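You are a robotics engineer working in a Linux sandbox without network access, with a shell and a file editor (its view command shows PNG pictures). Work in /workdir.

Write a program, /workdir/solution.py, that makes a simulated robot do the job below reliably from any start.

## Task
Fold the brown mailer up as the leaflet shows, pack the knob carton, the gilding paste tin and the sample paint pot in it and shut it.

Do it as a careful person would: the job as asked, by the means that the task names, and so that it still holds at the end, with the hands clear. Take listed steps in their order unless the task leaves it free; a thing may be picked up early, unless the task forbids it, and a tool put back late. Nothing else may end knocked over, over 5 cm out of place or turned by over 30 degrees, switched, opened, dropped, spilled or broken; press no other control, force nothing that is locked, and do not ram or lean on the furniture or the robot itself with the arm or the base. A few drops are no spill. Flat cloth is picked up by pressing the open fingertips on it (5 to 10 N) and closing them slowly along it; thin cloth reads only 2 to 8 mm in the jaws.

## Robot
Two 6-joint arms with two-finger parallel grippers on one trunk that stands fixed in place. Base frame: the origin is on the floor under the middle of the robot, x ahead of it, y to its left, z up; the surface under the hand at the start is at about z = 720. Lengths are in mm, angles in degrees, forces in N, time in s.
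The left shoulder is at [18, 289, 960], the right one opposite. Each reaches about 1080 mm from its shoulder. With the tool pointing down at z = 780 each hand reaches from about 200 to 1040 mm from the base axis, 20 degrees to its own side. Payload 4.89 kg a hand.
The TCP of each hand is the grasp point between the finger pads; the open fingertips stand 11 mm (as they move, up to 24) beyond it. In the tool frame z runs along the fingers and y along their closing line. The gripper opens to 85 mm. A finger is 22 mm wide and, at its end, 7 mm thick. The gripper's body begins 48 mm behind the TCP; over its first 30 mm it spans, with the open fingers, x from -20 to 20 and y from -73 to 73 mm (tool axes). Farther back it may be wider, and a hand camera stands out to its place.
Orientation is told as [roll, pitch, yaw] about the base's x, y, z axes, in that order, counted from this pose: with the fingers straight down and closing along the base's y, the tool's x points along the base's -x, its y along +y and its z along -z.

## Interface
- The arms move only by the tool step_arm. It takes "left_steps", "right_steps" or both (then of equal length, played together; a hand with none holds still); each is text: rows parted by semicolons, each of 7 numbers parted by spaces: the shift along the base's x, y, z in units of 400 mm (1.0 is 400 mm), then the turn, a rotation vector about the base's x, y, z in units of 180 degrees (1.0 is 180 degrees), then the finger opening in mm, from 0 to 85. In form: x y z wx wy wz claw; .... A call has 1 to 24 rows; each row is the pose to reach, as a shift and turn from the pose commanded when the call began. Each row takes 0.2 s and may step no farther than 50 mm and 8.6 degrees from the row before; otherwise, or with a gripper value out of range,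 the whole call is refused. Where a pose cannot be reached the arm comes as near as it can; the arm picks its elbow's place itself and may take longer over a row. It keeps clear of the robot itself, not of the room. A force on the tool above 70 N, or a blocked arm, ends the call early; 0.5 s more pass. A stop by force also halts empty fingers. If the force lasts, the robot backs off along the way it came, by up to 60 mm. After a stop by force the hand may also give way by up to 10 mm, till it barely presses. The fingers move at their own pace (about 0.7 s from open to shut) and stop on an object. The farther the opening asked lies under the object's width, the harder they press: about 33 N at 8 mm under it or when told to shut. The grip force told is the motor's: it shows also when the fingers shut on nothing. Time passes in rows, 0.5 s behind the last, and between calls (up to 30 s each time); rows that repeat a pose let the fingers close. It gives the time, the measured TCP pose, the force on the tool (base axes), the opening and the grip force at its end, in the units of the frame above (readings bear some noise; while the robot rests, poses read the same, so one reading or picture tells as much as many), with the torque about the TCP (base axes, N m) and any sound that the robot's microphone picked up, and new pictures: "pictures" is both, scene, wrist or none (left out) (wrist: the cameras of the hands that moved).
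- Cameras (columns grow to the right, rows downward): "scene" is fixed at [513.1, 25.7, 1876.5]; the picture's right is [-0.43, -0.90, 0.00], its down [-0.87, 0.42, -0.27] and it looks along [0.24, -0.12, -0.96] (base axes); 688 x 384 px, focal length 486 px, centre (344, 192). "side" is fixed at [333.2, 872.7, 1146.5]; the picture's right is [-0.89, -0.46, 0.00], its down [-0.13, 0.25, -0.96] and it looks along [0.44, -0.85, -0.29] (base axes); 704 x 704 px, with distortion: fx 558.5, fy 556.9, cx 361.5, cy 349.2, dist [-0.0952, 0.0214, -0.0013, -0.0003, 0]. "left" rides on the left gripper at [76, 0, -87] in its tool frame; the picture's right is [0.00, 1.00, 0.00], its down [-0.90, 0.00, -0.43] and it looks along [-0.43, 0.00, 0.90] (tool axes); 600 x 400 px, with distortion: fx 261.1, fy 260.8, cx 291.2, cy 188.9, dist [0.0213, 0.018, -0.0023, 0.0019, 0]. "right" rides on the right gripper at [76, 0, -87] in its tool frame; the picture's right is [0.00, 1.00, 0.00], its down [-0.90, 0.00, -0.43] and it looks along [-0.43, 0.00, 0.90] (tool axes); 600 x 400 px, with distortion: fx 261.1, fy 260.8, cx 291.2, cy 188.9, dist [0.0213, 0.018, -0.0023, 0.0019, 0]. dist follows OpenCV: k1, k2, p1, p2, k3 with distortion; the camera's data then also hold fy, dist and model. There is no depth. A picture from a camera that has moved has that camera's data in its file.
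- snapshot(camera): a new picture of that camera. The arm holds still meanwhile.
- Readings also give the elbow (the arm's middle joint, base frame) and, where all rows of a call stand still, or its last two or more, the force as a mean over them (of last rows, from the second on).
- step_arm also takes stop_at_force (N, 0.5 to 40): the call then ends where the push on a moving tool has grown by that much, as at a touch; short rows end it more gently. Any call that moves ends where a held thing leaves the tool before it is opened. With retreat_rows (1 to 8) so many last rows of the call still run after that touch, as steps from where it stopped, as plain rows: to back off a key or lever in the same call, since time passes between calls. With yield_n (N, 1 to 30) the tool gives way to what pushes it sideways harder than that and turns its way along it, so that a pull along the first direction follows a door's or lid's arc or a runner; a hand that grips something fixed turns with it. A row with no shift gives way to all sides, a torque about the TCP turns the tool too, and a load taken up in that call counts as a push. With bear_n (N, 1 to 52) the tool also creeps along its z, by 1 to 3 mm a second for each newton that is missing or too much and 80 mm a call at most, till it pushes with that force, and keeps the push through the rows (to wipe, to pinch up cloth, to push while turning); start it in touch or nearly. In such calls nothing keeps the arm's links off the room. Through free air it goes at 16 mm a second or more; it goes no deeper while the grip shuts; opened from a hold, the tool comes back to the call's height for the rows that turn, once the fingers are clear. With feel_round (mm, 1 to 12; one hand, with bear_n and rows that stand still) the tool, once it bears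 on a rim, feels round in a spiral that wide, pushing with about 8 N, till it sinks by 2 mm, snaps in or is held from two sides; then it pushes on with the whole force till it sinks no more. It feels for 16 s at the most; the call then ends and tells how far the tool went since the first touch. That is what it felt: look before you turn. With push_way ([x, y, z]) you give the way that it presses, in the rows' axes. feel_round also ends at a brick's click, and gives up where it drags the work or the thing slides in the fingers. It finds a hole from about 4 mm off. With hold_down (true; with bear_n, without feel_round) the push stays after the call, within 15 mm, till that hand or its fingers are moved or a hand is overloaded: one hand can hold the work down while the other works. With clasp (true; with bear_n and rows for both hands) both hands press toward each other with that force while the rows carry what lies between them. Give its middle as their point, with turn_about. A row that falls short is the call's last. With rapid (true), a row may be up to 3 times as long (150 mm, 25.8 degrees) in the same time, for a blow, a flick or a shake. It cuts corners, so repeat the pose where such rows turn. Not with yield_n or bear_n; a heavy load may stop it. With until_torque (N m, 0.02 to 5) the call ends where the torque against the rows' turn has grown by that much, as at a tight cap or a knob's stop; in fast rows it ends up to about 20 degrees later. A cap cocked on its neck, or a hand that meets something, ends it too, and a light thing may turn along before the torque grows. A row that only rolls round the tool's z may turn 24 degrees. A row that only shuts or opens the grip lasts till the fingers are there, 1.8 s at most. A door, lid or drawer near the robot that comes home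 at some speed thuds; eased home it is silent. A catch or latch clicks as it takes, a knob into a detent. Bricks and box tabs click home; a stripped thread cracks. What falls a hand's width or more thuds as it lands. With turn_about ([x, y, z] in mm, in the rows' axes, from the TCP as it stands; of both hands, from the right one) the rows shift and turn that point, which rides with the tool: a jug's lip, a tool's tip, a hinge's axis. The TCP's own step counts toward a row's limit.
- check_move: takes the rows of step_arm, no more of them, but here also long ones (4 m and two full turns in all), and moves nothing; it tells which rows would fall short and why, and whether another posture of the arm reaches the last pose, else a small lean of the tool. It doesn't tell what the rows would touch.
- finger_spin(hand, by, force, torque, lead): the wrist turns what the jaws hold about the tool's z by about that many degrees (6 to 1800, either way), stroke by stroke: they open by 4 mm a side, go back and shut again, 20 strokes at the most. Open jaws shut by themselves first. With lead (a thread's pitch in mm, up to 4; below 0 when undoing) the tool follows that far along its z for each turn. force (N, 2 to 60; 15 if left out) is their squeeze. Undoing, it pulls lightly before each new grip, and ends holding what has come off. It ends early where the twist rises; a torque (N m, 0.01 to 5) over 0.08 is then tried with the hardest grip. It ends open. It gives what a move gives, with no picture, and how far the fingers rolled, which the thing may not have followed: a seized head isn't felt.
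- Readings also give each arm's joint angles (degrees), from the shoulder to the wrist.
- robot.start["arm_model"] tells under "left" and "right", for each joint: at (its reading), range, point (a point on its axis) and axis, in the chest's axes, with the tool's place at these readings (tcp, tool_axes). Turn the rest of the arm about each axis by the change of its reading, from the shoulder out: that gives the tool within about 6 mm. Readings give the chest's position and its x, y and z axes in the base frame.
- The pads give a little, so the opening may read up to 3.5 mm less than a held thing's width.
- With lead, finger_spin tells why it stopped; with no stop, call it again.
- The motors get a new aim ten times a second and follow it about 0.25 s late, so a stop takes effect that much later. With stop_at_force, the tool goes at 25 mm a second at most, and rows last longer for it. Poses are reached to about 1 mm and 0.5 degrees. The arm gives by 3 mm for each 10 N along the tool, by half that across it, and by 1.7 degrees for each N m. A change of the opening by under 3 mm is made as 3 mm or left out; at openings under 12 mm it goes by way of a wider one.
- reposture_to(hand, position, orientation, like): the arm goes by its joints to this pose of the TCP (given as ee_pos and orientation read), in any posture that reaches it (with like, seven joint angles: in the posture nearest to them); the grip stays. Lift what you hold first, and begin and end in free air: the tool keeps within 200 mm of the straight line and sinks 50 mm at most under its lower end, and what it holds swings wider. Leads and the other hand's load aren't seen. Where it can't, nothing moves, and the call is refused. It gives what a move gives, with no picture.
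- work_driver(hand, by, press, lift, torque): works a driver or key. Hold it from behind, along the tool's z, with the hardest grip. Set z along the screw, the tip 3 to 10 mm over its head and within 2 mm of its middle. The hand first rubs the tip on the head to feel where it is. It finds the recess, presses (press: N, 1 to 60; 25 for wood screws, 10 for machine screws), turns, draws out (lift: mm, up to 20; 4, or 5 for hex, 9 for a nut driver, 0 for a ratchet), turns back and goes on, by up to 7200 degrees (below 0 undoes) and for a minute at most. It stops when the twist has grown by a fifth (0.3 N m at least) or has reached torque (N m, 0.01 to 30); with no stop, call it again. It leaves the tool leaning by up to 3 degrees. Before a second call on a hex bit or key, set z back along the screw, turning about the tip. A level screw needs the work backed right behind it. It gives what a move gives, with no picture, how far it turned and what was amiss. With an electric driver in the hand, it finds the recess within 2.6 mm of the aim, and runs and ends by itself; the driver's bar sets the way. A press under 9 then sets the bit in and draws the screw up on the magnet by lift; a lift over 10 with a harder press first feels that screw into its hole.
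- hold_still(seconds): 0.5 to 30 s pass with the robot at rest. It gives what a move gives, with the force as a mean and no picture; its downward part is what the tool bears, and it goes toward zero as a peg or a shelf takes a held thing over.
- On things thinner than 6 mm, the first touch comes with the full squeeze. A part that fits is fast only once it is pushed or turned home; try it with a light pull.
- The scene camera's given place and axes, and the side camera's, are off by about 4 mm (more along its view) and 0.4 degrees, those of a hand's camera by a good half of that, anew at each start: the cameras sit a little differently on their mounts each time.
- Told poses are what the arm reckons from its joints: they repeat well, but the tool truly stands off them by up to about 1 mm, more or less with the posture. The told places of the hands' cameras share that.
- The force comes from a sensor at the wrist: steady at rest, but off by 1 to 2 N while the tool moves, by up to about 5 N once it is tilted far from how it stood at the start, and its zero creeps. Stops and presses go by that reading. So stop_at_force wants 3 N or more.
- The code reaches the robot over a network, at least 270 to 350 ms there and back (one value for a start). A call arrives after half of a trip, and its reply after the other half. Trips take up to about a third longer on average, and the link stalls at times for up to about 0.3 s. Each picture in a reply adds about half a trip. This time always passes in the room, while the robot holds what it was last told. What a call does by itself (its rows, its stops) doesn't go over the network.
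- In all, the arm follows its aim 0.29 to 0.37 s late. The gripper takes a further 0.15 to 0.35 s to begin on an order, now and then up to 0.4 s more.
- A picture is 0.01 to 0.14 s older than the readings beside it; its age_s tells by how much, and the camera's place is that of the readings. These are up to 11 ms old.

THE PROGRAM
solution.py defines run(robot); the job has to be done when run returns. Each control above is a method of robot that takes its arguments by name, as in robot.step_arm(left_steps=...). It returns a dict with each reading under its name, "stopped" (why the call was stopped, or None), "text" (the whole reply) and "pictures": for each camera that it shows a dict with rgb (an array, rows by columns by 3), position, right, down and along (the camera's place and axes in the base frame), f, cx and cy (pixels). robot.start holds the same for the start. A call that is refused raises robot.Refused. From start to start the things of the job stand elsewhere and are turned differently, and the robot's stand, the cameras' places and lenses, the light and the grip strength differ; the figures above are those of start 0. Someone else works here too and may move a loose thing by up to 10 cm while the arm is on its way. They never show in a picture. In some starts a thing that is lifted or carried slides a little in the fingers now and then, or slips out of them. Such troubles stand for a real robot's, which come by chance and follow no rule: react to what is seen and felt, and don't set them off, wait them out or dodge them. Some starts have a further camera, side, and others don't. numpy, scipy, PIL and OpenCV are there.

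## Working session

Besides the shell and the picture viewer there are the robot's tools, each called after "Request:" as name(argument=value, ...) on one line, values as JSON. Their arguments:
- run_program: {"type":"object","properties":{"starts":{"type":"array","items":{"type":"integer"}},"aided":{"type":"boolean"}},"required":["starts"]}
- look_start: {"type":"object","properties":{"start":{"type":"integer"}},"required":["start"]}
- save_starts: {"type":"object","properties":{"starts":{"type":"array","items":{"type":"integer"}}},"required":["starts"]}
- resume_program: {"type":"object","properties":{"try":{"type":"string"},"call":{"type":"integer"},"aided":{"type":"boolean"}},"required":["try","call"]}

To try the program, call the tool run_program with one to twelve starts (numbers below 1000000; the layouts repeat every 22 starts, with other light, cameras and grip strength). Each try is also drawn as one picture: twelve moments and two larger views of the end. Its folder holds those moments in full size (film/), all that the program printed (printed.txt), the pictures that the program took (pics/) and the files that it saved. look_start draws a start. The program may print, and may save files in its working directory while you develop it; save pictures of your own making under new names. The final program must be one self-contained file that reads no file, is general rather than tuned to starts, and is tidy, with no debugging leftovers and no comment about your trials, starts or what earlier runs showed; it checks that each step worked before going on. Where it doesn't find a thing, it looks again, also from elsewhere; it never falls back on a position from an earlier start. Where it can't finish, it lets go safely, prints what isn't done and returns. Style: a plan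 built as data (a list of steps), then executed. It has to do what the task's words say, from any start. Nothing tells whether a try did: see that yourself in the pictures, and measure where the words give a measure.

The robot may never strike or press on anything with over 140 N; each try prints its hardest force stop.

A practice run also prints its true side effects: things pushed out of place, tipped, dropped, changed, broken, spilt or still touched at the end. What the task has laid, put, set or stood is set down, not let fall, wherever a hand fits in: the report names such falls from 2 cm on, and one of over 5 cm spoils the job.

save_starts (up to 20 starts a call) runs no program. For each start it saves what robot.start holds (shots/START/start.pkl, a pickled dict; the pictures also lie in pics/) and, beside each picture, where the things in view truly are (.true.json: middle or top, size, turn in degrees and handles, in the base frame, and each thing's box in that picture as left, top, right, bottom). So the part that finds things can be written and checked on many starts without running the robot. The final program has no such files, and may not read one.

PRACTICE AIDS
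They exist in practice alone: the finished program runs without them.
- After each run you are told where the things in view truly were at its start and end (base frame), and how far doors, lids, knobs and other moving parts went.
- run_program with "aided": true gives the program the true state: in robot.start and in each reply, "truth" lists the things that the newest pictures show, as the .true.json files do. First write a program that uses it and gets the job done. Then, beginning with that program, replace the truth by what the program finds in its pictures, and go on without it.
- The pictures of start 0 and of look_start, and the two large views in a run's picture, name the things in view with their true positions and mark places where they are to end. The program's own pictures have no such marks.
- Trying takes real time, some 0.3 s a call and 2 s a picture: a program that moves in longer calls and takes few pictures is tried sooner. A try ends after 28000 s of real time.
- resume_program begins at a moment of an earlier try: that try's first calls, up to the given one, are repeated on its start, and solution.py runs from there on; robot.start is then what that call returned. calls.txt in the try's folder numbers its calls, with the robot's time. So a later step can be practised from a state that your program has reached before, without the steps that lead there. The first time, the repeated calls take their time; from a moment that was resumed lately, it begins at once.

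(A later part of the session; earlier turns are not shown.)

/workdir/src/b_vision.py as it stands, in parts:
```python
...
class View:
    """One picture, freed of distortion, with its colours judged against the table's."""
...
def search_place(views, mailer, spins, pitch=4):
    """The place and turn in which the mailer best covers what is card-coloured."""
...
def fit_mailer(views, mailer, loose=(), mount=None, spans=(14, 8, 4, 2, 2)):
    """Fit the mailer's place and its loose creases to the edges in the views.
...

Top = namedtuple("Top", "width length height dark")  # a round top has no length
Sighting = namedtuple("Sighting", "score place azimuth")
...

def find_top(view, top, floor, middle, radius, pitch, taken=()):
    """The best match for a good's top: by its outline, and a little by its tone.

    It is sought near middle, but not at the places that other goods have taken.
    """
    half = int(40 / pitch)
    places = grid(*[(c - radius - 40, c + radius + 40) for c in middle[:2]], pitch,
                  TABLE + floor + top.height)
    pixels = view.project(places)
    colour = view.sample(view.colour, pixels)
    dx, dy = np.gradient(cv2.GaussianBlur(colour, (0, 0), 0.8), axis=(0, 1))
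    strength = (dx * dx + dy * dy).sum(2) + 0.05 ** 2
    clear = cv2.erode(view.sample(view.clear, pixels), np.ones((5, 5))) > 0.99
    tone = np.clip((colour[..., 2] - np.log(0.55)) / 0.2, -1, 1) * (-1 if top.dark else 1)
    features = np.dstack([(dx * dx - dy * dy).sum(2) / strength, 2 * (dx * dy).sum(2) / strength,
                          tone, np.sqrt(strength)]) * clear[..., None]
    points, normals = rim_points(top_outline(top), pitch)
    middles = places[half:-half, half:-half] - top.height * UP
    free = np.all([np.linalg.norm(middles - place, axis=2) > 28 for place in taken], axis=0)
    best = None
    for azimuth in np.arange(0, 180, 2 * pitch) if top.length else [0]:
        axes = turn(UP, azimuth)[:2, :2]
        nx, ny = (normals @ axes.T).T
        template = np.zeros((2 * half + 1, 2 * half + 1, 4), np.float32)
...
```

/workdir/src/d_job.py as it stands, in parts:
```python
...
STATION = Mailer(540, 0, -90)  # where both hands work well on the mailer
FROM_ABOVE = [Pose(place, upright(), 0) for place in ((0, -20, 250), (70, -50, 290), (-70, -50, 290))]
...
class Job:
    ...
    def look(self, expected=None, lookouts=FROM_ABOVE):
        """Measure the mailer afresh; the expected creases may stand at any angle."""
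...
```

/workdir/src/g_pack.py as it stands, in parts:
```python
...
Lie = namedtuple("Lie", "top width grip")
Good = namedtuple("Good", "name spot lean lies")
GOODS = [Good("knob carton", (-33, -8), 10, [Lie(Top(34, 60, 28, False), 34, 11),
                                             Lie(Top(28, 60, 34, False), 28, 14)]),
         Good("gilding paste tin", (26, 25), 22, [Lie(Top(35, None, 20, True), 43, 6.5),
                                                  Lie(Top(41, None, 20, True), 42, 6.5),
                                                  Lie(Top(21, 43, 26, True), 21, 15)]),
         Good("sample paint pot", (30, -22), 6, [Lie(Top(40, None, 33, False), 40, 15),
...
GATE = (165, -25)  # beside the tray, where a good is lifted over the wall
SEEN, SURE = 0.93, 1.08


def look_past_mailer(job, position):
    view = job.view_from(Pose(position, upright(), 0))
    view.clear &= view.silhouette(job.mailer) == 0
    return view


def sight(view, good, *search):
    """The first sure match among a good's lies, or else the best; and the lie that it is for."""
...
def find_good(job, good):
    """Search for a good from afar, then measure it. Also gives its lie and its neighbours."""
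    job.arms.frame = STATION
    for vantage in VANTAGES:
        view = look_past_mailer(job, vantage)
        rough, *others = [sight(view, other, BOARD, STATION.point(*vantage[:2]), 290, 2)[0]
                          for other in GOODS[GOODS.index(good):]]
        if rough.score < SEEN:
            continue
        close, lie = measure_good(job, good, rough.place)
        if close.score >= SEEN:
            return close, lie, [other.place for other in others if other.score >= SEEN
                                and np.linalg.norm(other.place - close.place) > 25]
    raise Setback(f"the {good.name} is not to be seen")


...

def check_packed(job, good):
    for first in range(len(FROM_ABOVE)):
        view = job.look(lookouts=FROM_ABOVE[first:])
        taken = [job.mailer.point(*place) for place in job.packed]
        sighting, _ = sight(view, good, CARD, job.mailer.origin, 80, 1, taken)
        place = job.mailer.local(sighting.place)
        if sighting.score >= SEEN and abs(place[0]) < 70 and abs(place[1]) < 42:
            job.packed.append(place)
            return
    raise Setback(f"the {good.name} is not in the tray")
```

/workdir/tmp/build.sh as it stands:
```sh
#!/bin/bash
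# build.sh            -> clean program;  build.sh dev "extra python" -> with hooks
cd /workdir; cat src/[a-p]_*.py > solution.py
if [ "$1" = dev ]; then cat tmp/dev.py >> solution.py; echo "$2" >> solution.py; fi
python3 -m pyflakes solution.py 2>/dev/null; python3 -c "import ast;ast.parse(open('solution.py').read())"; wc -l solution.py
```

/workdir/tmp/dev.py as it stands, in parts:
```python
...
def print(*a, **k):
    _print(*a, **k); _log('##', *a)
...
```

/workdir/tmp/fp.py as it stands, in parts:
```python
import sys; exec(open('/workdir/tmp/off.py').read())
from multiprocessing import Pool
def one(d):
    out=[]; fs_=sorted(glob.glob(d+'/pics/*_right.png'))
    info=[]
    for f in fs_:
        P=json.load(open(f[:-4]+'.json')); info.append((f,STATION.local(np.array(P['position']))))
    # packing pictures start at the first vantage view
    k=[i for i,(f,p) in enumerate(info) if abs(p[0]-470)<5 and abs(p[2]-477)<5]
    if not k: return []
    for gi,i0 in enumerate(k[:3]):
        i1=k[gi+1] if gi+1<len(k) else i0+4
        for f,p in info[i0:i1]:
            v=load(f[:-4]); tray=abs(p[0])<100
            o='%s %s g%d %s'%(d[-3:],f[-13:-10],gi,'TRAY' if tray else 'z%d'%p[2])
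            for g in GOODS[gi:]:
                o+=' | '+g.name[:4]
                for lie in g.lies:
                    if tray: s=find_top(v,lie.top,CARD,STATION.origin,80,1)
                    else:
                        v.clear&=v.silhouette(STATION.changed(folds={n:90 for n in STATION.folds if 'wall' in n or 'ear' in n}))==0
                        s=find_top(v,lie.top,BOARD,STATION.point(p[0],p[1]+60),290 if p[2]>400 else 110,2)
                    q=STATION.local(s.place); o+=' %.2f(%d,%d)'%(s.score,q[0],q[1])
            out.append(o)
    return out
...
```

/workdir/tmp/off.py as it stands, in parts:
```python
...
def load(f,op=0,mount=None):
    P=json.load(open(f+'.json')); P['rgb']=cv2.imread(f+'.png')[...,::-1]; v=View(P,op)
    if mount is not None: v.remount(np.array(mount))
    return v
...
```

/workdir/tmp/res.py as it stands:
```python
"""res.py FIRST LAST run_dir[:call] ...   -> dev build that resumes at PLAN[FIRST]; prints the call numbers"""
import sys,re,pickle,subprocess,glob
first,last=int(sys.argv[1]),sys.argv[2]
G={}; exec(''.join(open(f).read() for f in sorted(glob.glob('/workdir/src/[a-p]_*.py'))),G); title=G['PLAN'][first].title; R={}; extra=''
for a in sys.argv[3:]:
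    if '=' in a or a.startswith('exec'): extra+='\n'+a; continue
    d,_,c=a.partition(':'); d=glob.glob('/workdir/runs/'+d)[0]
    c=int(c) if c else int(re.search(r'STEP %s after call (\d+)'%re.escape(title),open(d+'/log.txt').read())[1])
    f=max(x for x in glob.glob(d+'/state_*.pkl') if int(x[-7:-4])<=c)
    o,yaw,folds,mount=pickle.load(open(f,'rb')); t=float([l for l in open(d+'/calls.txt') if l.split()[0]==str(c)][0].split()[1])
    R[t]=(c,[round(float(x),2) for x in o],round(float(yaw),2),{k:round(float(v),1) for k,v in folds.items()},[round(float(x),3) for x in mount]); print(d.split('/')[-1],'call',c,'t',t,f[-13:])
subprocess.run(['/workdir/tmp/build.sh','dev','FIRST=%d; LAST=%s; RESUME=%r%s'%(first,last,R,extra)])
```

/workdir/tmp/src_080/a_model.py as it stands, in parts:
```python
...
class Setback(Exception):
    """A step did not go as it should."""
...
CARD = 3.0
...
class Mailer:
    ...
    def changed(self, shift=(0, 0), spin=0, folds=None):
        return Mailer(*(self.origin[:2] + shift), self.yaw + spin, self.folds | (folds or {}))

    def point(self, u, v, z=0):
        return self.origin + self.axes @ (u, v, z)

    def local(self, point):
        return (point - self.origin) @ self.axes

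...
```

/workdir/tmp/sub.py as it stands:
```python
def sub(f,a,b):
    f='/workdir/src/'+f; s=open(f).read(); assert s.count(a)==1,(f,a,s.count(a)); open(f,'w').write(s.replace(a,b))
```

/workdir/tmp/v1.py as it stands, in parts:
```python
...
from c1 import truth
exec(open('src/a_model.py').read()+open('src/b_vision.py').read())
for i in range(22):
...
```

View /workdir/tmp/v3.png

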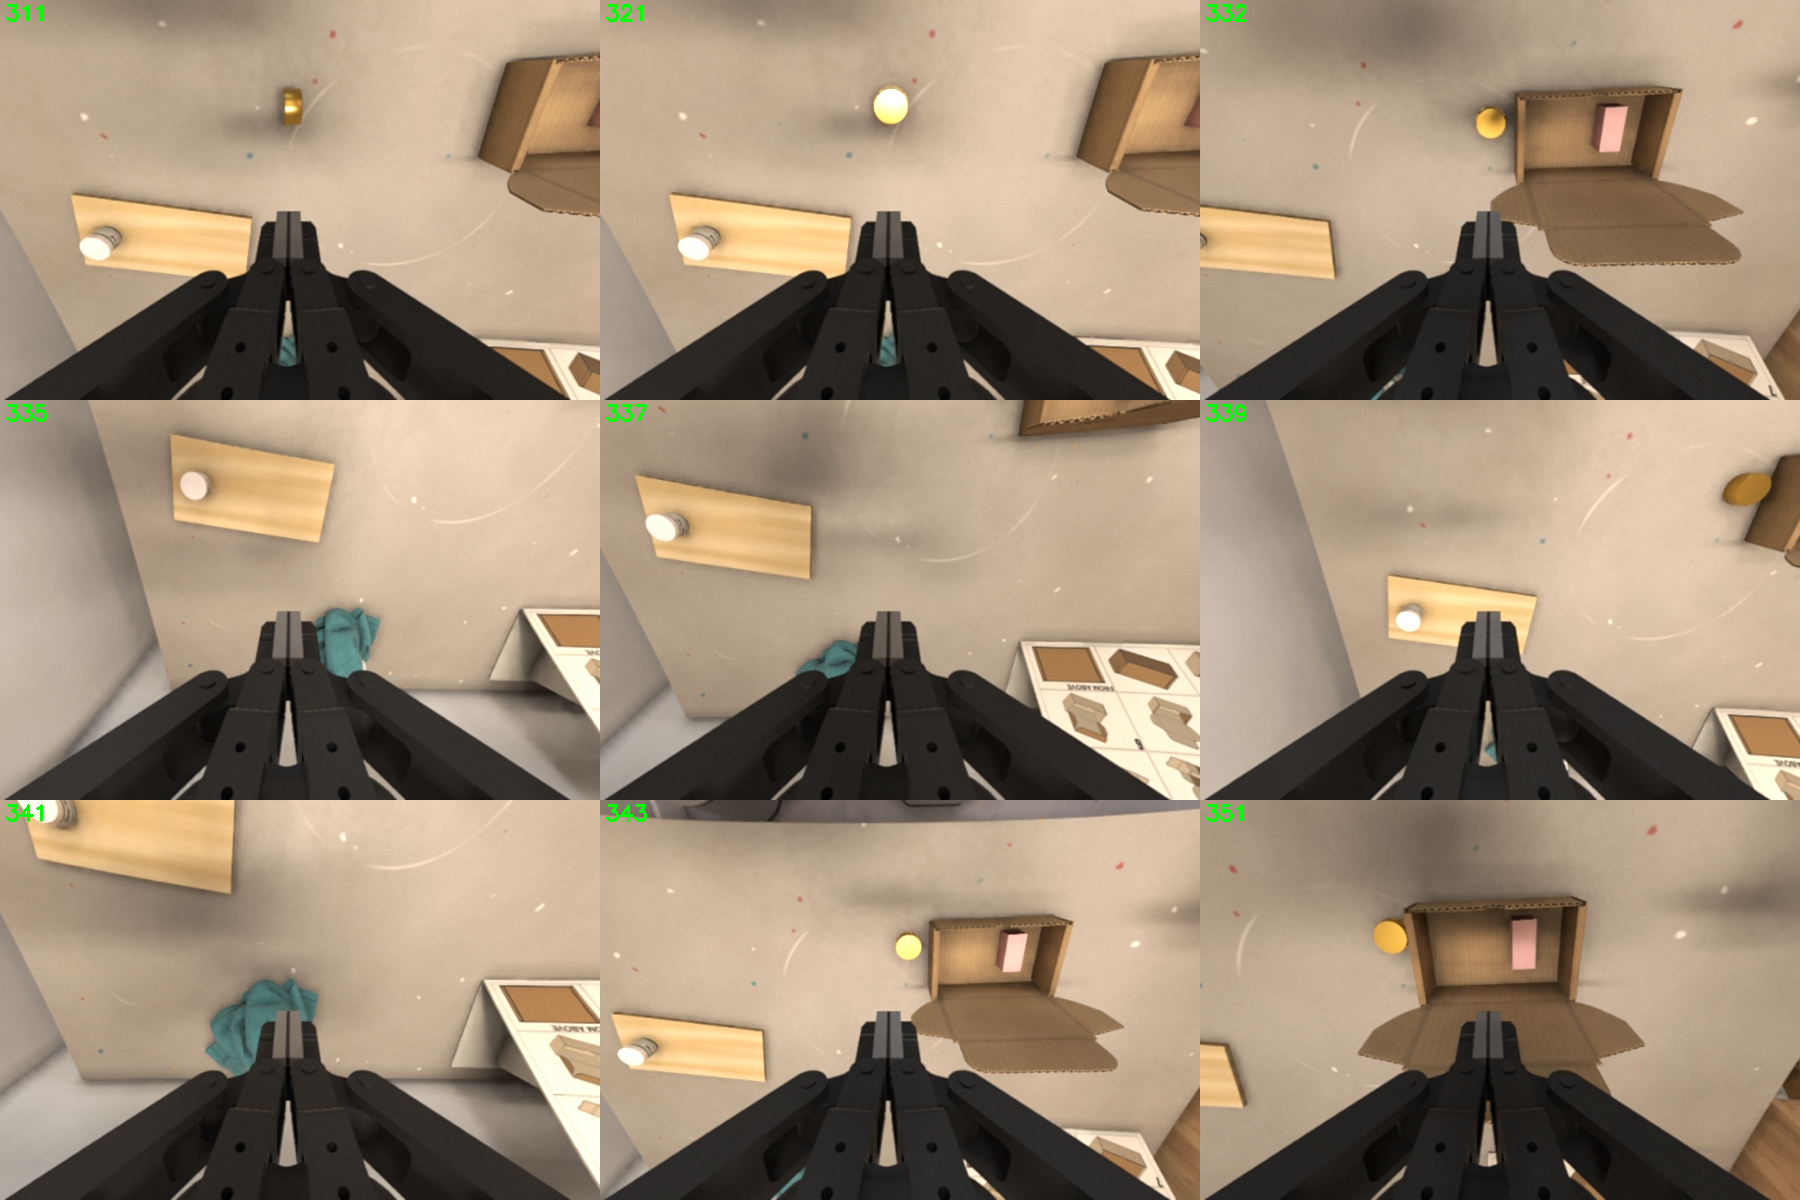

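```bash
cd /workdir && python3 - <<'EOF'
exec(open('tmp/sub.py').read())
sub('b_vision.py','"width length height dark")','"width length height tone")')
sub('b_vision.py','''def find_top(view''','''def tone_match(colour, tone):
    """How well log colours, taken against the table's, suit a tone: 1 at best."""
    pale = np.clip((colour[..., 2] - np.log(0.55)) / 0.2, -1, 1)
    gold = np.clip((colour[..., 1] - colour[..., 2] - 0.25) / 0.1, -2, 1)
    return {"pale": pale, "dark": -pale, "gold": gold}[tone]


def find_top(view''')
sub('b_vision.py','''    tone = np.clip((colour[..., 2] - np.log(0.55)) / 0.2, -1, 1) * (-1 if top.dark else 1)
''','')
sub('b_vision.py','''                          tone, np.sqrt(strength)])''','''                          tone_match(colour, top.tone), np.sqrt(strength)])''')
s=open('src/g_pack.py').read()
s=s.replace('Top(35, None, 20, True)','Top(35, None, 20, "dark")').replace(', True), 42',', "gold"), 42').replace(', True), 21',', "gold"), 21').replace(', False), ',', "pale"), ')
open('src/g_pack.py','w').write(s)
EOF
sed -n 8,20p src/g_pack.py
cat > tmp/lies2.py <<'EOF'
import sys; exec(open('/workdir/tmp/off.py').read())
tops=[Top(35,None,20,'dark'),Top(41,None,20,'gold'),Top(42,None,20,'gold'),Top(21,43,26,'gold'),Top(22,43,22,'gold'),Top(23,44,24,'gold'),Top(22,42,30,'gold')]
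def rep(name,v,c,pitch):
    print(name,' '.join('%.2f'%find_top(v,t,0,c,14,pitch).score for t in tops))
for tag,P,T in pickle.load(open('/workdir/runs/081_start3/lies.pkl','rb')):
    if tag[1] in (0,1) and tag[0] in T and tag[2]!=0 and 'tin' in tag[0]: rep('%s %s'%(T[tag[0]]['tilt'],tag[2]),View(P,0),np.array(T[tag[0]]['centre']),1 if tag[2] in (2,3,4) else 2)
for n,c in [(311,(530,-340)),(321,(530,-340)),(332,(526,-121)),(339,(526,-121)),(343,(526,-121)),(351,(526,-121)),(335,(726,-622)),(339,(726,-622))]: rep('123 %d %s'%(n,c),load('/workdir/runs/082_start123/pics/%d_right'%n),np.array([*c,720.]),2)
for n in (270,274,278,286,290): rep('136 %d'%n,load('/workdir/runs/080_start136/pics/%d_right'%n),np.array([451,-178,720.]),2)
EOF
python3 tmp/lies2.py
```

```text
Lie = namedtuple("Lie", "top width grip")
Good = namedtuple("Good", "name spot lean lies")
GOODS = [Good("knob carton", (-33, -8), 10, [Lie(Top(34, 60, 28, "pale"), 34, 11),
                                             Lie(Top(28, 60, 34, "pale"), 28, 14)]),
         Good("gilding paste tin", (26, 25), 22, [Lie(Top(35, None, 20, "dark"), 43, 6.5),
                                                  Lie(Top(41, None, 20, "gold"), 42, 6.5),
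                                                  Lie(Top(21, 43, 26, "gold"), 21, 15)]),
         Good("sample paint pot", (30, -22), 6, [Lie(Top(40, None, 33, "pale"), 40, 15),
                                                 Lie(Top(37, None, 33, "pale"), 38, 15),
                                                 Lie(Top(33, 39, 24, "pale"), 33, 15)])]
BOARD = 9.0  # thickness of the board that the goods wait on
VANTAGES = [(470, 230, 390), (270, 170, 360), (480, 20, 330), (330, 320, 330), (150, -60, 340)]
TRAY = np.array([95, 58, 0])  # half its outer size
83 mid 0.93 0.85 0.85 0.88 0.98 0.91 0.94
83 1 0.88 0.91 0.91 0.75 0.88 0.83 0.85
83 2 0.73 0.63 0.62 0.94 0.98 0.97 0.98
83 3 0.86 0.53 0.51 0.91 0.95 0.93 0.95
83 4 0.66 0.48 0.42 0.96 0.99 0.97 0.99
180 mid 0.68 1.14 1.13 0.65 0.66 0.63 0.69
180 1 0.93 1.14 1.13 0.51 0.53 0.51 0.53
180 2 0.46 1.16 1.15 0.44 0.46 0.44 0.46
180 3 0.47 1.13 1.12 0.53 0.56 0.54 0.55
180 4 0.57 1.13 1.10 0.49 0.50 0.50 0.50
123 311 (530, -340) 0.74 0.60 0.60 0.87 0.98 0.92 0.94
123 321 (530, -340) 0.73 0.93 0.92 0.28 0.28 0.25 0.28
123 332 (526, -121) 0.63 1.10 1.10 0.53 0.57 0.55 0.59
123 339 (526, -121) 0.85 0.90 0.87 0.52 0.55 0.58 0.55
123 343 (526, -121) 0.69 1.06 1.06 0.42 0.46 0.45 0.48
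123 351 (526, -121) 0.90 1.10 1.09 0.52 0.54 0.54 0.55
123 335 (726, -622) 0.63 0.71 0.71 0.08 0.09 0.11 0.10
123 339 (726, -622) 0.49 0.64 0.64 0.13 0.21 0.18 0.08
136 270 0.97 1.12 1.11 0.49 0.53 0.51 0.54
136 274 0.84 1.13 1.12 0.62 0.65 0.66 0.65
136 278 1.02 1.09 1.08 0.50 0.52 0.50 0.54
136 286 1.02 1.08 1.06 0.49 0.52 0.52 0.51
136 290 0.78 0.83 0.83 0.13 0.16 0.16 0.16
```

```bash
cd /workdir && python3 - <<'EOF'
exec(open('tmp/sub.py').read())
sub('g_pack.py','Lie(Top(21, 43, 26, "gold"), 21, 15)','Lie(Top(22, 43, 22, "gold"), 21, 15)')
sub('g_pack.py','''VANTAGES = [(470, 230, 390), (270, 170, 360), (480, 20, 330), (330, 320, 330), (150, -60, 340)]''','''VANTAGES = [(470, 230, 390), (270, 170, 360), (480, 20, 330), (270, -20, 340), (330, 320, 330),
            (150, -80, 340)]''')
EOF
python3 tmp/res.py 10 None 077_start132 077_start123 "SPLIT=510" "exec('''$(cat tmp/x3.py)''')"
```

```text
1516 solution.py
077_start132 call 186 t 500.6 state_186.pkl
077_start123 call 195 t 517.0 state_195.pkl
```

Request:
resume_program(try="077_start123", call=195, aided=true)

```text
start 123: the program ran to its end; ended at 1260 s after 314 calls; force stops 0; side effects: none; picture: runs/083_start123/film.png
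truly, at the start (base frame, mm): brown mailer middle [748.0, -110.0, 721.0], turned -109.0 degrees; knob carton middle [753.0, -454.0, 743.0], turned 171.0 degrees; brown mailer inside top [752.0, -111.0, 723.0], turned -109.0 degrees; gilding paste tin middle [739.0, -538.0, 739.0], turned 171.0 degrees; sample paint pot middle [726.0, -622.0, 745.0], turned 171.0 degrees; order board middle [739.0, -538.0, 724.0], turned 171.0 degrees; brown mailer front wall middle [668.0, -82.0, 721.0], turned to 0.0 degrees (shut 90.0, open 0.0); brown mailer left front ear middle [707.0, 26.0, 721.0], turned to -0.0 degrees (shut 90.0, open 0.0); brown mailer right front ear middle [631.0, -190.0, 721.0], turned to -0.0 degrees (shut 90.0, open 0.0); brown mailer left outer wall middle [789.0, 5.0, 721.0], turned to -0.0 degrees (shut 90.0, open 0.0); brown mailer left wall top middle [800.0, 36.0, 721.0], turned to 0.0 degrees (shut 90.0, open 0.0); brown mailer right outer wall middle [707.0, -226.0, 721.0], turned to -0.0 degrees (shut 90.0, open 0.0); brown mailer right inner wall middle [686.0, -286.0, 721.0], turned to 0.0 degrees (shut 90.0, open 0.0); brown mailer left inner wall middle [810.0, 66.0, 721.0], turned to 0.0 degrees (shut 90.0, open 0.0); brown mailer right wall top middle [697.0, -256.0, 721.0], turned to 0.0 degrees (shut 90.0, open 0.0); brown mailer back wall middle [829.0, -139.0, 721.0], turned to -0.0 degrees (shut 90.0, open 0.0)
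truly, at the end (base frame, mm): brown mailer middle [542.0, 8.0, 721.0], turned -88.0 degrees; knob carton middle [533.0, 40.0, 740.0], turned 5.0 degrees; brown mailer inside top [546.0, 8.0, 723.0], turned -88.0 degrees; gilding paste tin middle [566.0, -17.0, 734.0], turned -168.0 degrees; sample paint pot middle [433.0, -45.0, 740.0], turned 30.0 degrees; brown mailer right lid wing middle [601.0, -94.0, 835.0], turned to -0.7 degrees (shut 90.0, open 0.0); brown mailer left lid wing middle [595.0, 113.0, 835.0], turned to -1.3 degrees (shut 90.0, open 0.0); brown mailer right wall top middle [545.0, -83.0, 779.0], turned to 92.9 degrees (shut 90.0, open 0.0); brown mailer left wall top middle [539.0, 98.0, 780.0], turned to 88.6 degrees (shut 90.0, open 0.0); brown mailer right outer wall middle [545.0, -86.0, 751.0], turned to 89.5 degrees (shut 90.0, open 0.0); brown mailer left outer wall middle [538.0, 101.0, 751.0], turned to 89.5 degrees (shut 90.0, open 0.0); brown mailer right inner wall middle [544.0, -79.0, 751.0], turned to 86.4 degrees (shut 90.0, open 0.0); brown mailer left inner wall middle [539.0, 94.0, 751.0], turned to 90.7 degrees (shut 90.0, open 0.0); brown mailer right back ear middle [576.0, -81.0, 749.0], turned to 89.5 degrees (shut 90.0, open 0.0); brown mailer tuck flap middle [598.0, 9.0, 915.0], turned to 0.0 degrees (shut 90.0, open 0.0); brown mailer lid middle [598.0, 9.0, 834.0], turned to -1.1 degrees (shut 90.0, open 0.0)
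truly, parts that move: brown mailer front wall turns from 90 (shut) to 0 (open) degrees: 0 at the start, 0 to 90.5 on the way, 90.5 at the end; brown mailer left front ear turns from 90 (shut) to 0 (open) degrees: -0 at the start, -0 to -0 on the way, -0 at the end; brown mailer right front ear turns from 90 (shut) to 0 (open) degrees: -0 at the start, -0 to -0 on the way, -0 at the end; brown mailer left outer wall turns from 90 (shut) to 0 (open) degrees: -0 at the start, -0 to 89.5 on the way, 89.5 at the end; brown mailer left wall top turns from 90 (shut) to 0 (open) degrees: 0 at the start, 0 to 88.6 on the way, 88.6 at the end; brown mailer right outer wall turns from 90 (shut) to 0 (open) degrees: -0 at the start, -0 to 89.5 on the way, 89.5 at the end; brown mailer right inner wall turns from 90 (shut) to 0 (open) degrees: 0 at the start, 0 to 86.4 on the way, 86.4 at the end; brown mailer left inner wall turns from 90 (shut) to 0 (open) degrees: 0 at the start, 0 to 90.7 on the way, 90.7 at the end
regrip 59.1
TIPPED knob carton (array([208., -31.,  17.]), 90, -45.0)
pack the knob carton
regrip 42.0
TIPPED gilding paste tin (array([270., -13.,  11.]), 180, -171.0)
pack the gilding paste tin
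  setback: the load slipped out of the fingers
  check failed: the gilding paste tin is not in the tray
pack the gilding paste tin
  setback: the load slipped out of the fingers
  check failed: the gilding paste tin is not in the tray
pack the gilding paste tin
regrip 39.5
TIPPED sample paint pot (array([  45., -107.,   20.]), 87, 30.0)
pack the sample paint pot
  setback: the sample paint pot is not to be seen
  check failed: the sample paint pot is not in the tray
pack the sample paint pot
  setback: the sample paint pot is not to be seen
  check failed: the sample paint pot is not in the tray
pack the sample paint pot
  setback: the sample paint pot is not to be seen
  check failed: the sample paint pot is not in the tray
pack the sample paint pot
  setback: the sample paint pot is not to be seen
  check failed: the sample paint pot is not in the tray
Giving up (4 tries did not do it). Not done: pack the sample paint pot; fold the lid's wings and tuck; shut the lid.
sim 1259 real 1061 calls 509
```

Request:
resume_program(try="077_start132", call=186, aided=true)

```text
start 132: the program ran to its end; ended at 997 s after 208 calls; force stops 0; side effects: none; picture: runs/084_start132/film.png
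truly, at the start (base frame, mm): brown mailer middle [739.0, -103.0, 721.0], turned -107.0 degrees; knob carton middle [803.0, -414.0, 743.0], turned 97.0 degrees; brown mailer inside top [743.0, -104.0, 723.0], turned -107.0 degrees; gilding paste tin middle [719.0, -425.0, 739.0], turned 97.0 degrees; sample paint pot middle [635.0, -436.0, 745.0], turned 97.0 degrees; brown mailer left front ear middle [693.0, 32.0, 721.0], turned to -0.0 degrees (shut 90.0, open 0.0); brown mailer front wall middle [658.0, -78.0, 721.0], turned to 0.0 degrees (shut 90.0, open 0.0); brown mailer left outer wall middle [776.0, 14.0, 721.0], turned to -0.0 degrees (shut 90.0, open 0.0); brown mailer left wall top middle [785.0, 45.0, 721.0], turned to 0.0 degrees (shut 90.0, open 0.0); brown mailer left inner wall middle [795.0, 75.0, 721.0], turned to 0.0 degrees (shut 90.0, open 0.0); brown mailer right front ear middle [624.0, -187.0, 721.0], turned to -0.0 degrees (shut 90.0, open 0.0); brown mailer left back ear middle [854.0, -19.0, 721.0], turned to 0.0 degrees (shut 90.0, open 0.0); brown mailer back wall middle [821.0, -129.0, 721.0], turned to -0.0 degrees (shut 90.0, open 0.0); brown mailer right outer wall middle [702.0, -220.0, 721.0], turned to -0.0 degrees (shut 90.0, open 0.0); brown mailer right wall top middle [692.0, -251.0, 721.0], turned to 0.0 degrees (shut 90.0, open 0.0); order board middle [719.0, -425.0, 724.0], turned 97.0 degrees
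truly, at the end (base frame, mm): brown mailer middle [550.0, 3.0, 721.0], turned -89.0 degrees; knob carton middle [542.0, 35.0, 740.0], turned 1.0 degrees; brown mailer inside top [554.0, 3.0, 723.0], turned -89.0 degrees; gilding paste tin middle [575.0, -26.0, 744.0], turned -177.0 degrees; sample paint pot middle [635.0, -436.0, 745.0], turned 97.0 degrees; brown mailer right lid wing middle [611.0, -99.0, 835.0], turned to -1.0 degrees (shut 90.0, open 0.0); brown mailer left lid wing middle [607.0, 108.0, 835.0], turned to -1.2 degrees (shut 90.0, open 0.0); brown mailer right wall top middle [552.0, -87.0, 779.0], turned to 92.9 degrees (shut 90.0, open 0.0); brown mailer left wall top middle [548.0, 93.0, 780.0], turned to 89.3 degrees (shut 90.0, open 0.0); brown mailer right outer wall middle [552.0, -90.0, 751.0], turned to 89.5 degrees (shut 90.0, open 0.0); brown mailer right front ear middle [520.0, -88.0, 750.0], turned to 89.5 degrees (shut 90.0, open 0.0); brown mailer left outer wall middle [548.0, 97.0, 751.0], turned to 89.5 degrees (shut 90.0, open 0.0); brown mailer left front ear middle [516.0, 93.0, 750.0], turned to 89.5 degrees (shut 90.0, open 0.0); brown mailer right inner wall middle [552.0, -83.0, 751.0], turned to 86.4 degrees (shut 90.0, open 0.0); brown mailer left inner wall middle [548.0, 89.0, 751.0], turned to 90.0 degrees (shut 90.0, open 0.0); brown mailer right back ear middle [584.0, -86.0, 749.0], turned to 89.5 degrees (shut 90.0, open 0.0)
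truly, parts that move: brown mailer left front ear turns from 90 (shut) to 0 (open) degrees: -0 at the start, -0 to 164.1 on the way, 89.5 at the end; brown mailer front wall turns from 90 (shut) to 0 (open) degrees: 0 at the start, 0 to 133.3 on the way, 89.2 at the end; brown mailer left outer wall turns from 90 (shut) to 0 (open) degrees: -0 at the start, -0.1 to 94.3 on the way, 89.5 at the end; brown mailer left wall top turns from 90 (shut) to 0 (open) degrees: 0 at the start, -2.1 to 96.1 on the way, 89.3 at the end; brown mailer left inner wall turns from 90 (shut) to 0 (open) degrees: 0 at the start, 0 to 107.6 on the way, 90 at the end; brown mailer right front ear turns from 90 (shut) to 0 (open) degrees: -0 at the start, -0 to 163.6 on the way, 89.5 at the end; brown mailer left back ear turns from 90 (shut) to 0 (open) degrees: 0 at the start, -1.3 to 164.5 on the way, 89.5 at the end; brown mailer back wall turns from 90 (shut) to 0 (open) degrees: -0 at the start, -0 to 92.4 on the way, 89.3 at the end
regrip 58.7
TIPPED knob carton (array([169., -87.,  17.]), 90, -38.0)
pack the knob carton
regrip 42.8
TIPPED gilding paste tin (array([218.,  76.,  21.]), 83, 120.0)
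pack the gilding paste tin
  check failed: the gilding paste tin is not in the tray
pack the gilding paste tin
  setback: the gilding paste tin is not to be seen
  check failed: the gilding paste tin is not in the tray
pack the gilding paste tin
  setback: the gilding paste tin is not to be seen
  check failed: the gilding paste tin is not in the tray
pack the gilding paste tin
  setback: the gilding paste tin is not to be seen
  check failed: the gilding paste tin is not in the tray
Giving up (4 tries did not do it). Not done: pack the gilding paste tin; pack the sample paint pot; fold the lid's wings and tuck; shut the lid.
sim 997 real 1546 calls 394
```

```bash
cd /workdir; echo == 083; grep -n -B4 "the load slipped" runs/083_start123/log.txt | cut -c1-130; awk '/TIPPED sample|## pack the sample/{f=1} f' runs/083_start123/log.txt | grep -E "TOP|##" | cut -c1-140 | head -32; echo == 084; awk '/## pack the gilding/{f=1} f' runs/084_start132/log.txt | grep -E "TOP|##" | grep -v "sample p" | cut -c1-140 | head -30
```

```text
== 083
153-294 t777/384 r [278.1 -31.2  66.8] F[-1. -1.  1.] w62.4/0  | [0.7 0.1] 0.2 fw=90.5 low=90 lwt=89 rbe=90 row=90 rwt=93 riw=86 R
154-295 t779/387 r [277.9 -30.3  26.7] F[-1. -2.  1.] w62.4/0  | [0.7 0.1] 0.2 fw=90.5 low=90 lwt=89 rbe=90 row=90 rwt=93 riw=86 R
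155-296 t781/389 r [277.9 -30.5  26.6] F[-1. -2.  0.] w42.3/18  | [0.7 0.1] 0.2 fw=90.5 low=90 lwt=89 rbe=90 row=90 rwt=93 riw=86 
156-297 t783/392 r [232.1 -31.6  46.4] F[-1. -1.  1.] w37.5/0 row 5 (right): the held thing left the tool; | [0.8 0.1] 0.0 fw=90.5
157:##   setback: the load slipped out of the fingers
--
227-324 t837/465 r [278.5 -31.8  66.5] F[-1. -2.  0.] w62.4/0  | [ 1.2 -0.3] 0.1 fw=90.5 low=90 lwt=89 rbe=90 row=90 rwt=93 riw=86
228-325 t839/468 r [278.2 -31.6  26.5] F[-1. -2.  0.] w62.4/0  | [ 1.2 -0.3] 0.1 fw=90.5 low=90 lwt=89 rbe=90 row=90 rwt=93 riw=86
229-326 t841/471 r [278.3 -31.7  26.5] F[-1. -2.  0.] w42.3/18  | [ 1.2 -0.3] 0.1 fw=90.5 low=90 lwt=89 rbe=90 row=90 rwt=93 riw=8
230-327 t844/474 r [165.8 -33.1  46.9] F[-0. -2.  0.] w37.5/0 row 8 (right): the held thing left the tool; | [ 1.4 -0.3] -0.0 fw=9
231:##   setback: the load slipped out of the fingers
## pack the sample paint pot
   TOP ['sample paint pot'] (40, None, 33) floor 9.0 r 290 0.54 [ 978. -314.  729.] az 0 err [ 545. -269.] true z 740 yaw 30
   TOP ['sample paint pot'] (37, None, 33) floor 9.0 r 290 0.56 [ 978. -316.  729.] az 0 err [ 545. -271.] true z 740 yaw 30
   TOP ['sample paint pot'] (33, 39, 24) floor 9.0 r 290 0.59 [ 982. -316.  729.] az 68 err [ 549. -271.] true z 740 yaw 30
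   TOP ['sample paint pot'] (40, None, 33) floor 9.0 r 290 0.51 [ 710. -410.  729.] az 0 err [ 277. -365.] true z 740 yaw 30
   TOP ['sample paint pot'] (37, None, 33) floor 9.0 r 290 0.50 [ 706. -408.  729.] az 0 err [ 273. -363.] true z 740 yaw 30
   TOP ['sample paint pot'] (33, 39, 24) floor 9.0 r 290 0.58 [ 792. -424.  729.] az 172 err [ 359. -379.] true z 740 yaw 30
   TOP ['sample paint pot'] (40, None, 33) floor 9.0 r 290 0.45 [ 664. -624.  729.] az 0 err [ 231. -579.] true z 740 yaw 30
   TOP ['sample paint pot'] (37, None, 33) floor 9.0 r 290 0.43 [ 662. -626.  729.] az 0 err [ 229. -581.] true z 740 yaw 30
   TOP ['sample paint pot'] (33, 39, 24) floor 9.0 r 290 0.58 [ 670. -630.  729.] az 172 err [ 237. -585.] true z 740 yaw 30
   TOP ['sample paint pot'] (40, None, 33) floor 9.0 r 290 0.80 [434. -54. 729.] az 0 err [ 1. -9.] true z 740 yaw 30
   TOP ['sample paint pot'] (37, None, 33) floor 9.0 r 290 0.84 [434. -54. 729.] az 0 err [ 1. -9.] true z 740 yaw 30
   TOP ['sample paint pot'] (33, 39, 24) floor 9.0 r 290 0.85 [434. -48. 729.] az 32 err [ 1. -3.] true z 740 yaw 30
   TOP ['sample paint pot'] (40, None, 33) floor 9.0 r 290 0.52 [1032. -450.  729.] az 0 err [ 599. -405.] true z 740 yaw 30
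   TOP ['sample paint pot'] (37, None, 33) floor 9.0 r 290 0.52 [1034. -450.  729.] az 0 err [ 601. -405.] true z 740 yaw 30
   TOP ['sample paint pot'] (33, 39, 24) floor 9.0 r 290 0.64 [ 800. -428.  729.] az 172 err [ 367. -383.] true z 740 yaw 30
   TOP ['sample paint pot'] (40, None, 33) floor 9.0 r 290 0.78 [434. -54. 729.] az 0 err [ 1. -9.] true z 740 yaw 30
   TOP ['sample paint pot'] (37, None, 33) floor 9.0 r 290 0.84 [432. -50. 729.] az 0 err [-1. -5.] true z 740 yaw 30
   TOP ['sample paint pot'] (33, 39, 24) floor 9.0 r 290 0.93 [434. -48. 729.] az 28 err [ 1. -3.] true z 740 yaw 30
##   setback: the sample paint pot is not to be seen
   TOP ['sample paint pot'] (40, None, 33) floor 3.0 r 80 0.32 [563.  38. 723.] az 0 err [130.  83.] true z 740 yaw 30
   TOP ['sample paint pot'] (37, None, 33) floor 3.0 r 80 0.33 [564.  40. 723.] az 0 err [131.  85.] true z 740 yaw 30
   TOP ['sample paint pot'] (33, 39, 24) floor 3.0 r 80 0.52 [564.  42. 723.] az 0 err [131.  87.] true z 740 yaw 30
   TOP ['sample paint pot'] (40, None, 33) floor 3.0 r 80 0.34 [565. -58. 723.] az 0 err [132. -13.] true z 740 yaw 30
   TOP ['sample paint pot'] (37, None, 33) floor 3.0 r 80 0.37 [567. -56. 723.] az 0 err [134. -11.] true z 740 yaw 30
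   TOP ['sample paint pot'] (33, 39, 24) floor 3.0 r 80 0.53 [562.  44. 723.] az 0 err [129.  89.] true z 740 yaw 30
   TOP ['sample paint pot'] (40, None, 33) floor 3.0 r 80 0.39 [462. -70. 723.] az 0 err [ 29. -25.] true z 740 yaw 30
   TOP ['sample paint pot'] (37, None, 33) floor 3.0 r 80 0.39 [562.  43. 723.] az 0 err [129.  88.] true z 740 yaw 30
   TOP ['sample paint pot'] (33, 39, 24) floor 3.0 r 80 0.56 [562.  41. 723.] az 0 err [129.  86.] true z 740 yaw 30
##   check failed: the sample paint pot is not in the tray
## pack the sample paint pot
   TOP ['sample paint pot'] (40, None, 33) floor 9.0 r 290 0.52 [ 976. -316.  729.] az 0 err [ 543. -271.] true z 740 yaw 30
== 084
## pack the gilding paste tin
   TOP ['gilding paste tin'] (35, None, 20) floor 9.0 r 290 0.56 [ 636. -436.  729.] az 0 err [  20. -218.] true z 741 yaw 120
   TOP ['gilding paste tin'] (41, None, 20) floor 9.0 r 290 0.49 [ 636. -438.  729.] az 0 err [  20. -220.] true z 741 yaw 120
   TOP ['gilding paste tin'] (22, 43, 22) floor 9.0 r 290 0.42 [ 824. -464.  729.] az 8 err [ 208. -246.] true z 741 yaw 120
   TOP ['gilding paste tin'] (35, None, 20) floor 9.0 r 290 0.63 [ 622. -224.  729.] az 0 err [ 6. -6.] true z 741 yaw 120
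   TOP ['gilding paste tin'] (41, None, 20) floor 9.0 r 290 0.68 [ 636. -442.  729.] az 0 err [  20. -224.] true z 741 yaw 120
   TOP ['gilding paste tin'] (22, 43, 22) floor 9.0 r 290 0.84 [ 616. -222.  729.] az 120 err [ 0. -4.] true z 741 yaw 120
   TOP ['gilding paste tin'] (35, None, 20) floor 9.0 r 290 0.77 [ 614. -226.  729.] az 0 err [-2. -8.] true z 741 yaw 120
   TOP ['gilding paste tin'] (41, None, 20) floor 9.0 r 290 0.92 [ 614. -228.  729.] az 0 err [ -2. -10.] true z 741 yaw 120
   TOP ['gilding paste tin'] (22, 43, 22) floor 9.0 r 290 0.73 [ 618. -222.  729.] az 108 err [ 2. -4.] true z 741 yaw 120
   TOP ['gilding paste tin'] (35, None, 20) floor 9.0 r 290 0.83 [ 616. -220.  729.] az 0 err [ 0. -2.] true z 741 yaw 120
   TOP ['gilding paste tin'] (41, None, 20) floor 9.0 r 290 0.98 [ 614. -220.  729.] az 0 err [-2. -2.] true z 741 yaw 120
   TOP ['gilding paste tin'] (22, 43, 22) floor 9.0 r 290 0.68 [ 616. -218.  729.] az 120 err [0. 0.] true z 741 yaw 120
   TOP ['gilding paste tin'] (35, None, 20) floor 9.0 r 110 0.71 [ 616. -224.  729.] az 0 err [ 0. -6.] true z 741 yaw 120
   TOP ['gilding paste tin'] (41, None, 20) floor 9.0 r 110 0.59 [ 616. -220.  729.] az 0 err [ 0. -2.] true z 741 yaw 120
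   TOP ['gilding paste tin'] (22, 43, 22) floor 9.0 r 110 0.91 [ 616. -218.  729.] az 120 err [0. 0.] true z 741 yaw 120
   TOP ['gilding paste tin'] (35, None, 20) floor 0 r 10 0.61 [ 619. -222.  720.] az 0 err [ 3. -4.] true z 741 yaw 120
   TOP ['gilding paste tin'] (41, None, 20) floor 0 r 10 0.45 [ 619. -219.  720.] az 0 err [ 3. -1.] true z 741 yaw 120
   TOP ['gilding paste tin'] (22, 43, 22) floor 0 r 10 0.96 [ 617. -219.  720.] az 120 err [ 1. -1.] true z 741 yaw 120
   TOP ['gilding paste tin'] (35, None, 20) floor 3.0 r 80 0.69 [570. -25. 723.] az 0 err [-5.  1.] true z 744 yaw -177
   TOP ['gilding paste tin'] (41, None, 20) floor 3.0 r 80 0.54 [569. -22. 723.] az 0 err [-6.  4.] true z 744 yaw -177
   TOP ['gilding paste tin'] (22, 43, 22) floor 3.0 r 80 0.81 [577. -30. 723.] az 0 err [ 2. -4.] true z 744 yaw -177
   TOP ['gilding paste tin'] (35, None, 20) floor 3.0 r 80 0.56 [570. -28. 723.] az 0 err [-5. -2.] true z 744 yaw -177
   TOP ['gilding paste tin'] (41, None, 20) floor 3.0 r 80 0.52 [567. -24. 723.] az 0 err [-8.  2.] true z 744 yaw -177
   TOP ['gilding paste tin'] (22, 43, 22) floor 3.0 r 80 0.77 [567. -27. 723.] az 4 err [-8. -1.] true z 744 yaw -177
   TOP ['gilding paste tin'] (35, None, 20) floor 3.0 r 80 0.76 [571. -27. 723.] az 0 err [-4. -1.] true z 744 yaw -177
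   TOP ['gilding paste tin'] (41, None, 20) floor 3.0 r 80 0.60 [573. -25. 723.] az 0 err [-2.  1.] true z 744 yaw -177
   TOP ['gilding paste tin'] (22, 43, 22) floor 3.0 r 80 0.77 [576. -33. 723.] az 176 err [ 1. -7.] true z 744 yaw -177
##   check failed: the gilding paste tin is not in the tray
## pack the gilding paste tin
```

```bash
cd /workdir && python3 - <<'EOF'
exec(open('tmp/sub.py').read())
sub('g_pack.py','SEEN, SURE = 0.93, 1.08\n','LIKELY, SEEN, SURE = 0.75, 0.93, 1.08  # scores of a match\n')
sub('g_pack.py','        if rough.score < SEEN:\n','        if rough.score < LIKELY:\n')
sub('g_pack.py','Lie(Top(41, None, 20, "gold"), 42, 6.5)','Lie(Top(41, None, 20, "gold"), 40, 10.5)')
s=open('src/g_pack.py').read(); i=s.index('def check_packed')
s=s[:i]+'''def check_packed(job, good):
    """The good has to show fairly well at its own spot, or plainly elsewhere in the tray."""
    for first in range(len(FROM_ABOVE)):
        view = job.look(lookouts=FROM_ABOVE[first:])
        taken = [job.mailer.point(*place) for place in job.packed]
        for middle, radius, score in ((good.spot, 10, LIKELY), ((0, 0), 70, SEEN)):
            sighting, _ = sight(view, good, CARD, job.mailer.point(*middle), radius, 1, taken)
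            place = job.mailer.local(sighting.place)
            if sighting.score >= score and abs(place[1]) < 42:
                job.packed.append(place)
                return
    raise Setback(f"the {good.name} is not in the tray")
'''
open('src/g_pack.py','w').write(s)
EOF
cat > tmp/fp2.py <<'EOF'
import sys; exec(open('/workdir/tmp/off.py').read())
from multiprocessing import Pool
F={n:90 for n in STATION.folds if 'wall' in n or 'ear' in n}
def one(d):
    out=[]; info=[(f,STATION.local(np.array(json.load(open(f[:-4]+'.json'))['position']))) for f in sorted(glob.glob(d+'/pics/*_right.png'))]
    k=[i for i,(f,p) in enumerate(info) if abs(p[0]-470)<5 and abs(p[2]-477)<5]
    if not k: return []
    for gi,i in enumerate([j-1 for j in k[:3]]):
        f=info[i][0]; v=load(f[:-4]); m=STATION.changed(folds=F); m=search_place([v],m,range(-8,9,2)); m=fit_mailer([v],m)[0]
        taken=[m.point(*g.spot,3) for g in GOODS[:gi]]; g=GOODS[gi]
        o='%s before %s:'%(d[-3:],g.name[:5])
        for mid,r in ((g.spot,10),((0,0),70)):
            for lie in g.lies:
                s=find_top(v,lie.top,CARD,m.point(*mid),r,1,taken); q=m.local(s.place); o+=' %.2f(%d,%d)'%(s.score,q[0],q[1])
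            o+=' |'
        out.append(o)
    return out
with Pool(2) as p:
    for o in p.map(one,sorted(glob.glob('/workdir/runs/'+sys.argv[1]))): print('\n'.join(o))
EOF
timeout 560 python3 tmp/fp2.py '080_start1*' | grep -v "^136" | sort -k3,3 -s | cut -c1-150; grep -n "TOP.*r 10 " runs/083_start123/log.txt | grep gilding | cut -c1-150
```

```text
135 before gildi: 0.10(36,33) 0.15(32,30) 0.12(22,34) | 0.49(-69,0) 0.25(57,31) 0.50(-32,38) |
137 before gildi: 0.12(36,29) 0.18(33,25) 0.27(29,31) | 0.46(-67,-2) 0.27(-69,-28) 0.48(-28,34) |
138 before gildi: 0.13(35,31) 0.16(33,27) 0.23(29,33) | 0.47(-67,2) 0.28(58,27) 0.57(-32,-47) |
139 before gildi: 0.11(35,30) 0.15(32,26) 0.23(22,32) | 0.47(-66,-1) 0.25(58,26) 0.57(-36,-48) |
140 before gildi: 0.12(22,30) 0.16(33,28) 0.26(31,34) | 0.48(-66,0) 0.27(58,27) 0.48(-29,37) |
141 before gildi: 0.11(35,31) 0.16(25,26) 0.24(30,33) | 0.51(-68,-31) 0.27(-69,5) 0.51(56,-37) |
142 before gildi: 0.10(36,30) 0.14(19,27) 0.23(36,33) | 0.48(-67,0) 0.25(-68,5) 0.48(-36,-48) |
143 before gildi: 0.12(36,29) 0.17(35,25) 0.24(24,34) | 0.45(-64,4) 0.27(-69,-26) 0.55(-34,-48) |
144 before gildi: 0.19(35,28) 0.17(19,24) 0.22(30,31) | 0.48(-64,30) 0.27(58,-30) 0.61(-34,-47) |
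135 before knob : 0.30(-22,-2) 0.30(-22,-6) | 0.55(-63,15) 0.55(-65,12) |
137 before knob : 0.24(-26,-2) 0.25(-25,-5) | 0.51(-58,11) 0.51(-43,24) |
138 before knob : 0.27(-40,-3) 0.28(-40,-8) | 0.54(-59,12) 0.53(-61,9) |
139 before knob : 0.25(-40,-1) 0.27(-25,-8) | 0.54(-58,12) 0.52(-60,10) |
140 before knob : 0.25(-41,0) 0.24(-40,-4) | 0.52(-60,13) 0.50(-62,10) |
141 before knob : 0.23(-27,-1) 0.23(-27,-5) | 0.53(-60,12) 0.50(-63,10) |
142 before knob : 0.24(-40,1) 0.24(-25,-3) | 0.52(-45,25) 0.52(-44,25) |
143 before knob : 0.25(-27,-2) 0.28(-26,-6) | 0.51(-59,14) 0.50(-44,26) |
144 before knob : 0.09(-41,1) 0.11(-41,1) | 0.43(-46,25) 0.41(-44,25) |
135 before sampl: 0.05(40,-17) 0.09(40,-15) 0.14(38,-13) | 0.43(-34,25) 0.39(-34,24) 0.49(61,26) |
137 before sampl: 0.02(40,-13) 0.06(37,-13) 0.14(40,-13) | 0.46(-31,20) 0.45(-31,22) 0.61(-31,21) |
138 before sampl: 0.02(40,-17) 0.05(36,-18) 0.14(31,-14) | 0.36(-33,-41) 0.36(-32,22) 0.50(-33,22) |
139 before sampl: 0.01(30,-13) 0.06(40,-13) 0.13(31,-13) | 0.49(-32,21) 0.53(-31,20) 0.66(-32,23) |
140 before sampl: 0.02(39,-12) 0.06(37,-15) 0.14(39,-12) | 0.49(-32,22) 0.54(-31,21) 0.67(-33,25) |
141 before sampl: 0.06(38,-12) 0.09(32,-12) 0.17(39,-12) | 0.32(-32,21) 0.37(-32,-38) 0.49(-34,20) |
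142 before sampl: 0.01(39,-13) 0.04(40,-15) 0.12(36,-14) | 0.47(-31,20) 0.46(-31,23) 0.60(-32,23) |
143 before sampl: 0.03(31,-14) 0.07(33,-13) 0.15(37,-16) | 0.49(-30,20) 0.47(-30,22) 0.61(-31,22) |
144 before sampl: -0.05(36,-20) -0.03(39,-17) 0.07(40,-13) | 0.37(-30,19) 0.44(-30,-36) 0.47(-31,21) |
142:   TOP ['gilding paste tin'] (35, None, 20) floor 0 r 10 0.42 [ 526. -272.  720.] az 0 err [-1. -2.] true z 731 yaw -171
143:   TOP ['gilding paste tin'] (41, None, 20) floor 0 r 10 0.75 [ 529. -270.  720.] az 0 err [2. 0.] true z 731 yaw -171
144:   TOP ['gilding paste tin'] (22, 43, 22) floor 0 r 10 0.05 [ 532. -277.  720.] az 46 err [ 5. -7.] true z 731 yaw -171
150:   TOP ['gilding paste tin'] (35, None, 20) floor 0 r 10 0.49 [ 525. -273.  720.] az 0 err [-2. -3.] true z 731 yaw -171
151:   TOP ['gilding paste tin'] (41, None, 20) floor 0 r 10 1.04 [ 528. -270.  720.] az 0 err [1. 0.] true z 731 yaw -171
152:   TOP ['gilding paste tin'] (22, 43, 22) floor 0 r 10 0.51 [ 520. -267.  720.] az 58 err [-7.  3.] true z 731 yaw -171
216:   TOP ['gilding paste tin'] (35, None, 20) floor 0 r 10 0.42 [ 526. -272.  720.] az 0 err [-1. -2.] true z 731 yaw -171
217:   TOP ['gilding paste tin'] (41, None, 20) floor 0 r 10 0.75 [ 529. -270.  720.] az 0 err [2. 0.] true z 731 yaw -171
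218:   TOP ['gilding paste tin'] (22, 43, 22) floor 0 r 10 0.05 [ 531. -277.  720.] az 40 err [ 4. -7.] true z 731 yaw -171
224:   TOP ['gilding paste tin'] (35, None, 20) floor 0 r 10 0.49 [ 525. -272.  720.] az 0 err [-2. -2.] true z 731 yaw -171
225:   TOP ['gilding paste tin'] (41, None, 20) floor 0 r 10 1.04 [ 528. -270.  720.] az 0 err [1. 0.] true z 731 yaw -171
226:   TOP ['gilding paste tin'] (22, 43, 22) floor 0 r 10 0.51 [ 520. -267.  720.] az 52 err [-7.  3.] true z 731 yaw -171
290:   TOP ['gilding paste tin'] (35, None, 20) floor 0 r 10 0.41 [ 525. -226.  720.] az 0 err [-1.  4.] true z 730 yaw -168
291:   TOP ['gilding paste tin'] (41, None, 20) floor 0 r 10 0.75 [ 528. -229.  720.] az 0 err [2. 1.] true z 730 yaw -168
292:   TOP ['gilding paste tin'] (22, 43, 22) floor 0 r 10 0.03 [ 521. -234.  720.] az 110 err [-5. -4.] true z 730 yaw -168
298:   TOP ['gilding paste tin'] (35, None, 20) floor 0 r 10 0.47 [ 520. -232.  720.] az 0 err [-6. -2.] true z 730 yaw -168
299:   TOP ['gilding paste tin'] (41, None, 20) floor 0 r 10 1.01 [ 527. -230.  720.] az 0 err [1. 0.] true z 730 yaw -168
300:   TOP ['gilding paste tin'] (22, 43, 22) floor 0 r 10 0.49 [ 519. -227.  720.] az 68 err [-7.  3.] true z 730 yaw -168
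```

```bash
cd /workdir && python3 tmp/res.py 10 None 077_start132 077_start123 "SPLIT=510" "exec('''$(cat tmp/x3.py)''')"
```

```text
1518 solution.py
077_start132 call 186 t 500.6 state_186.pkl
077_start123 call 195 t 517.0 state_195.pkl
```

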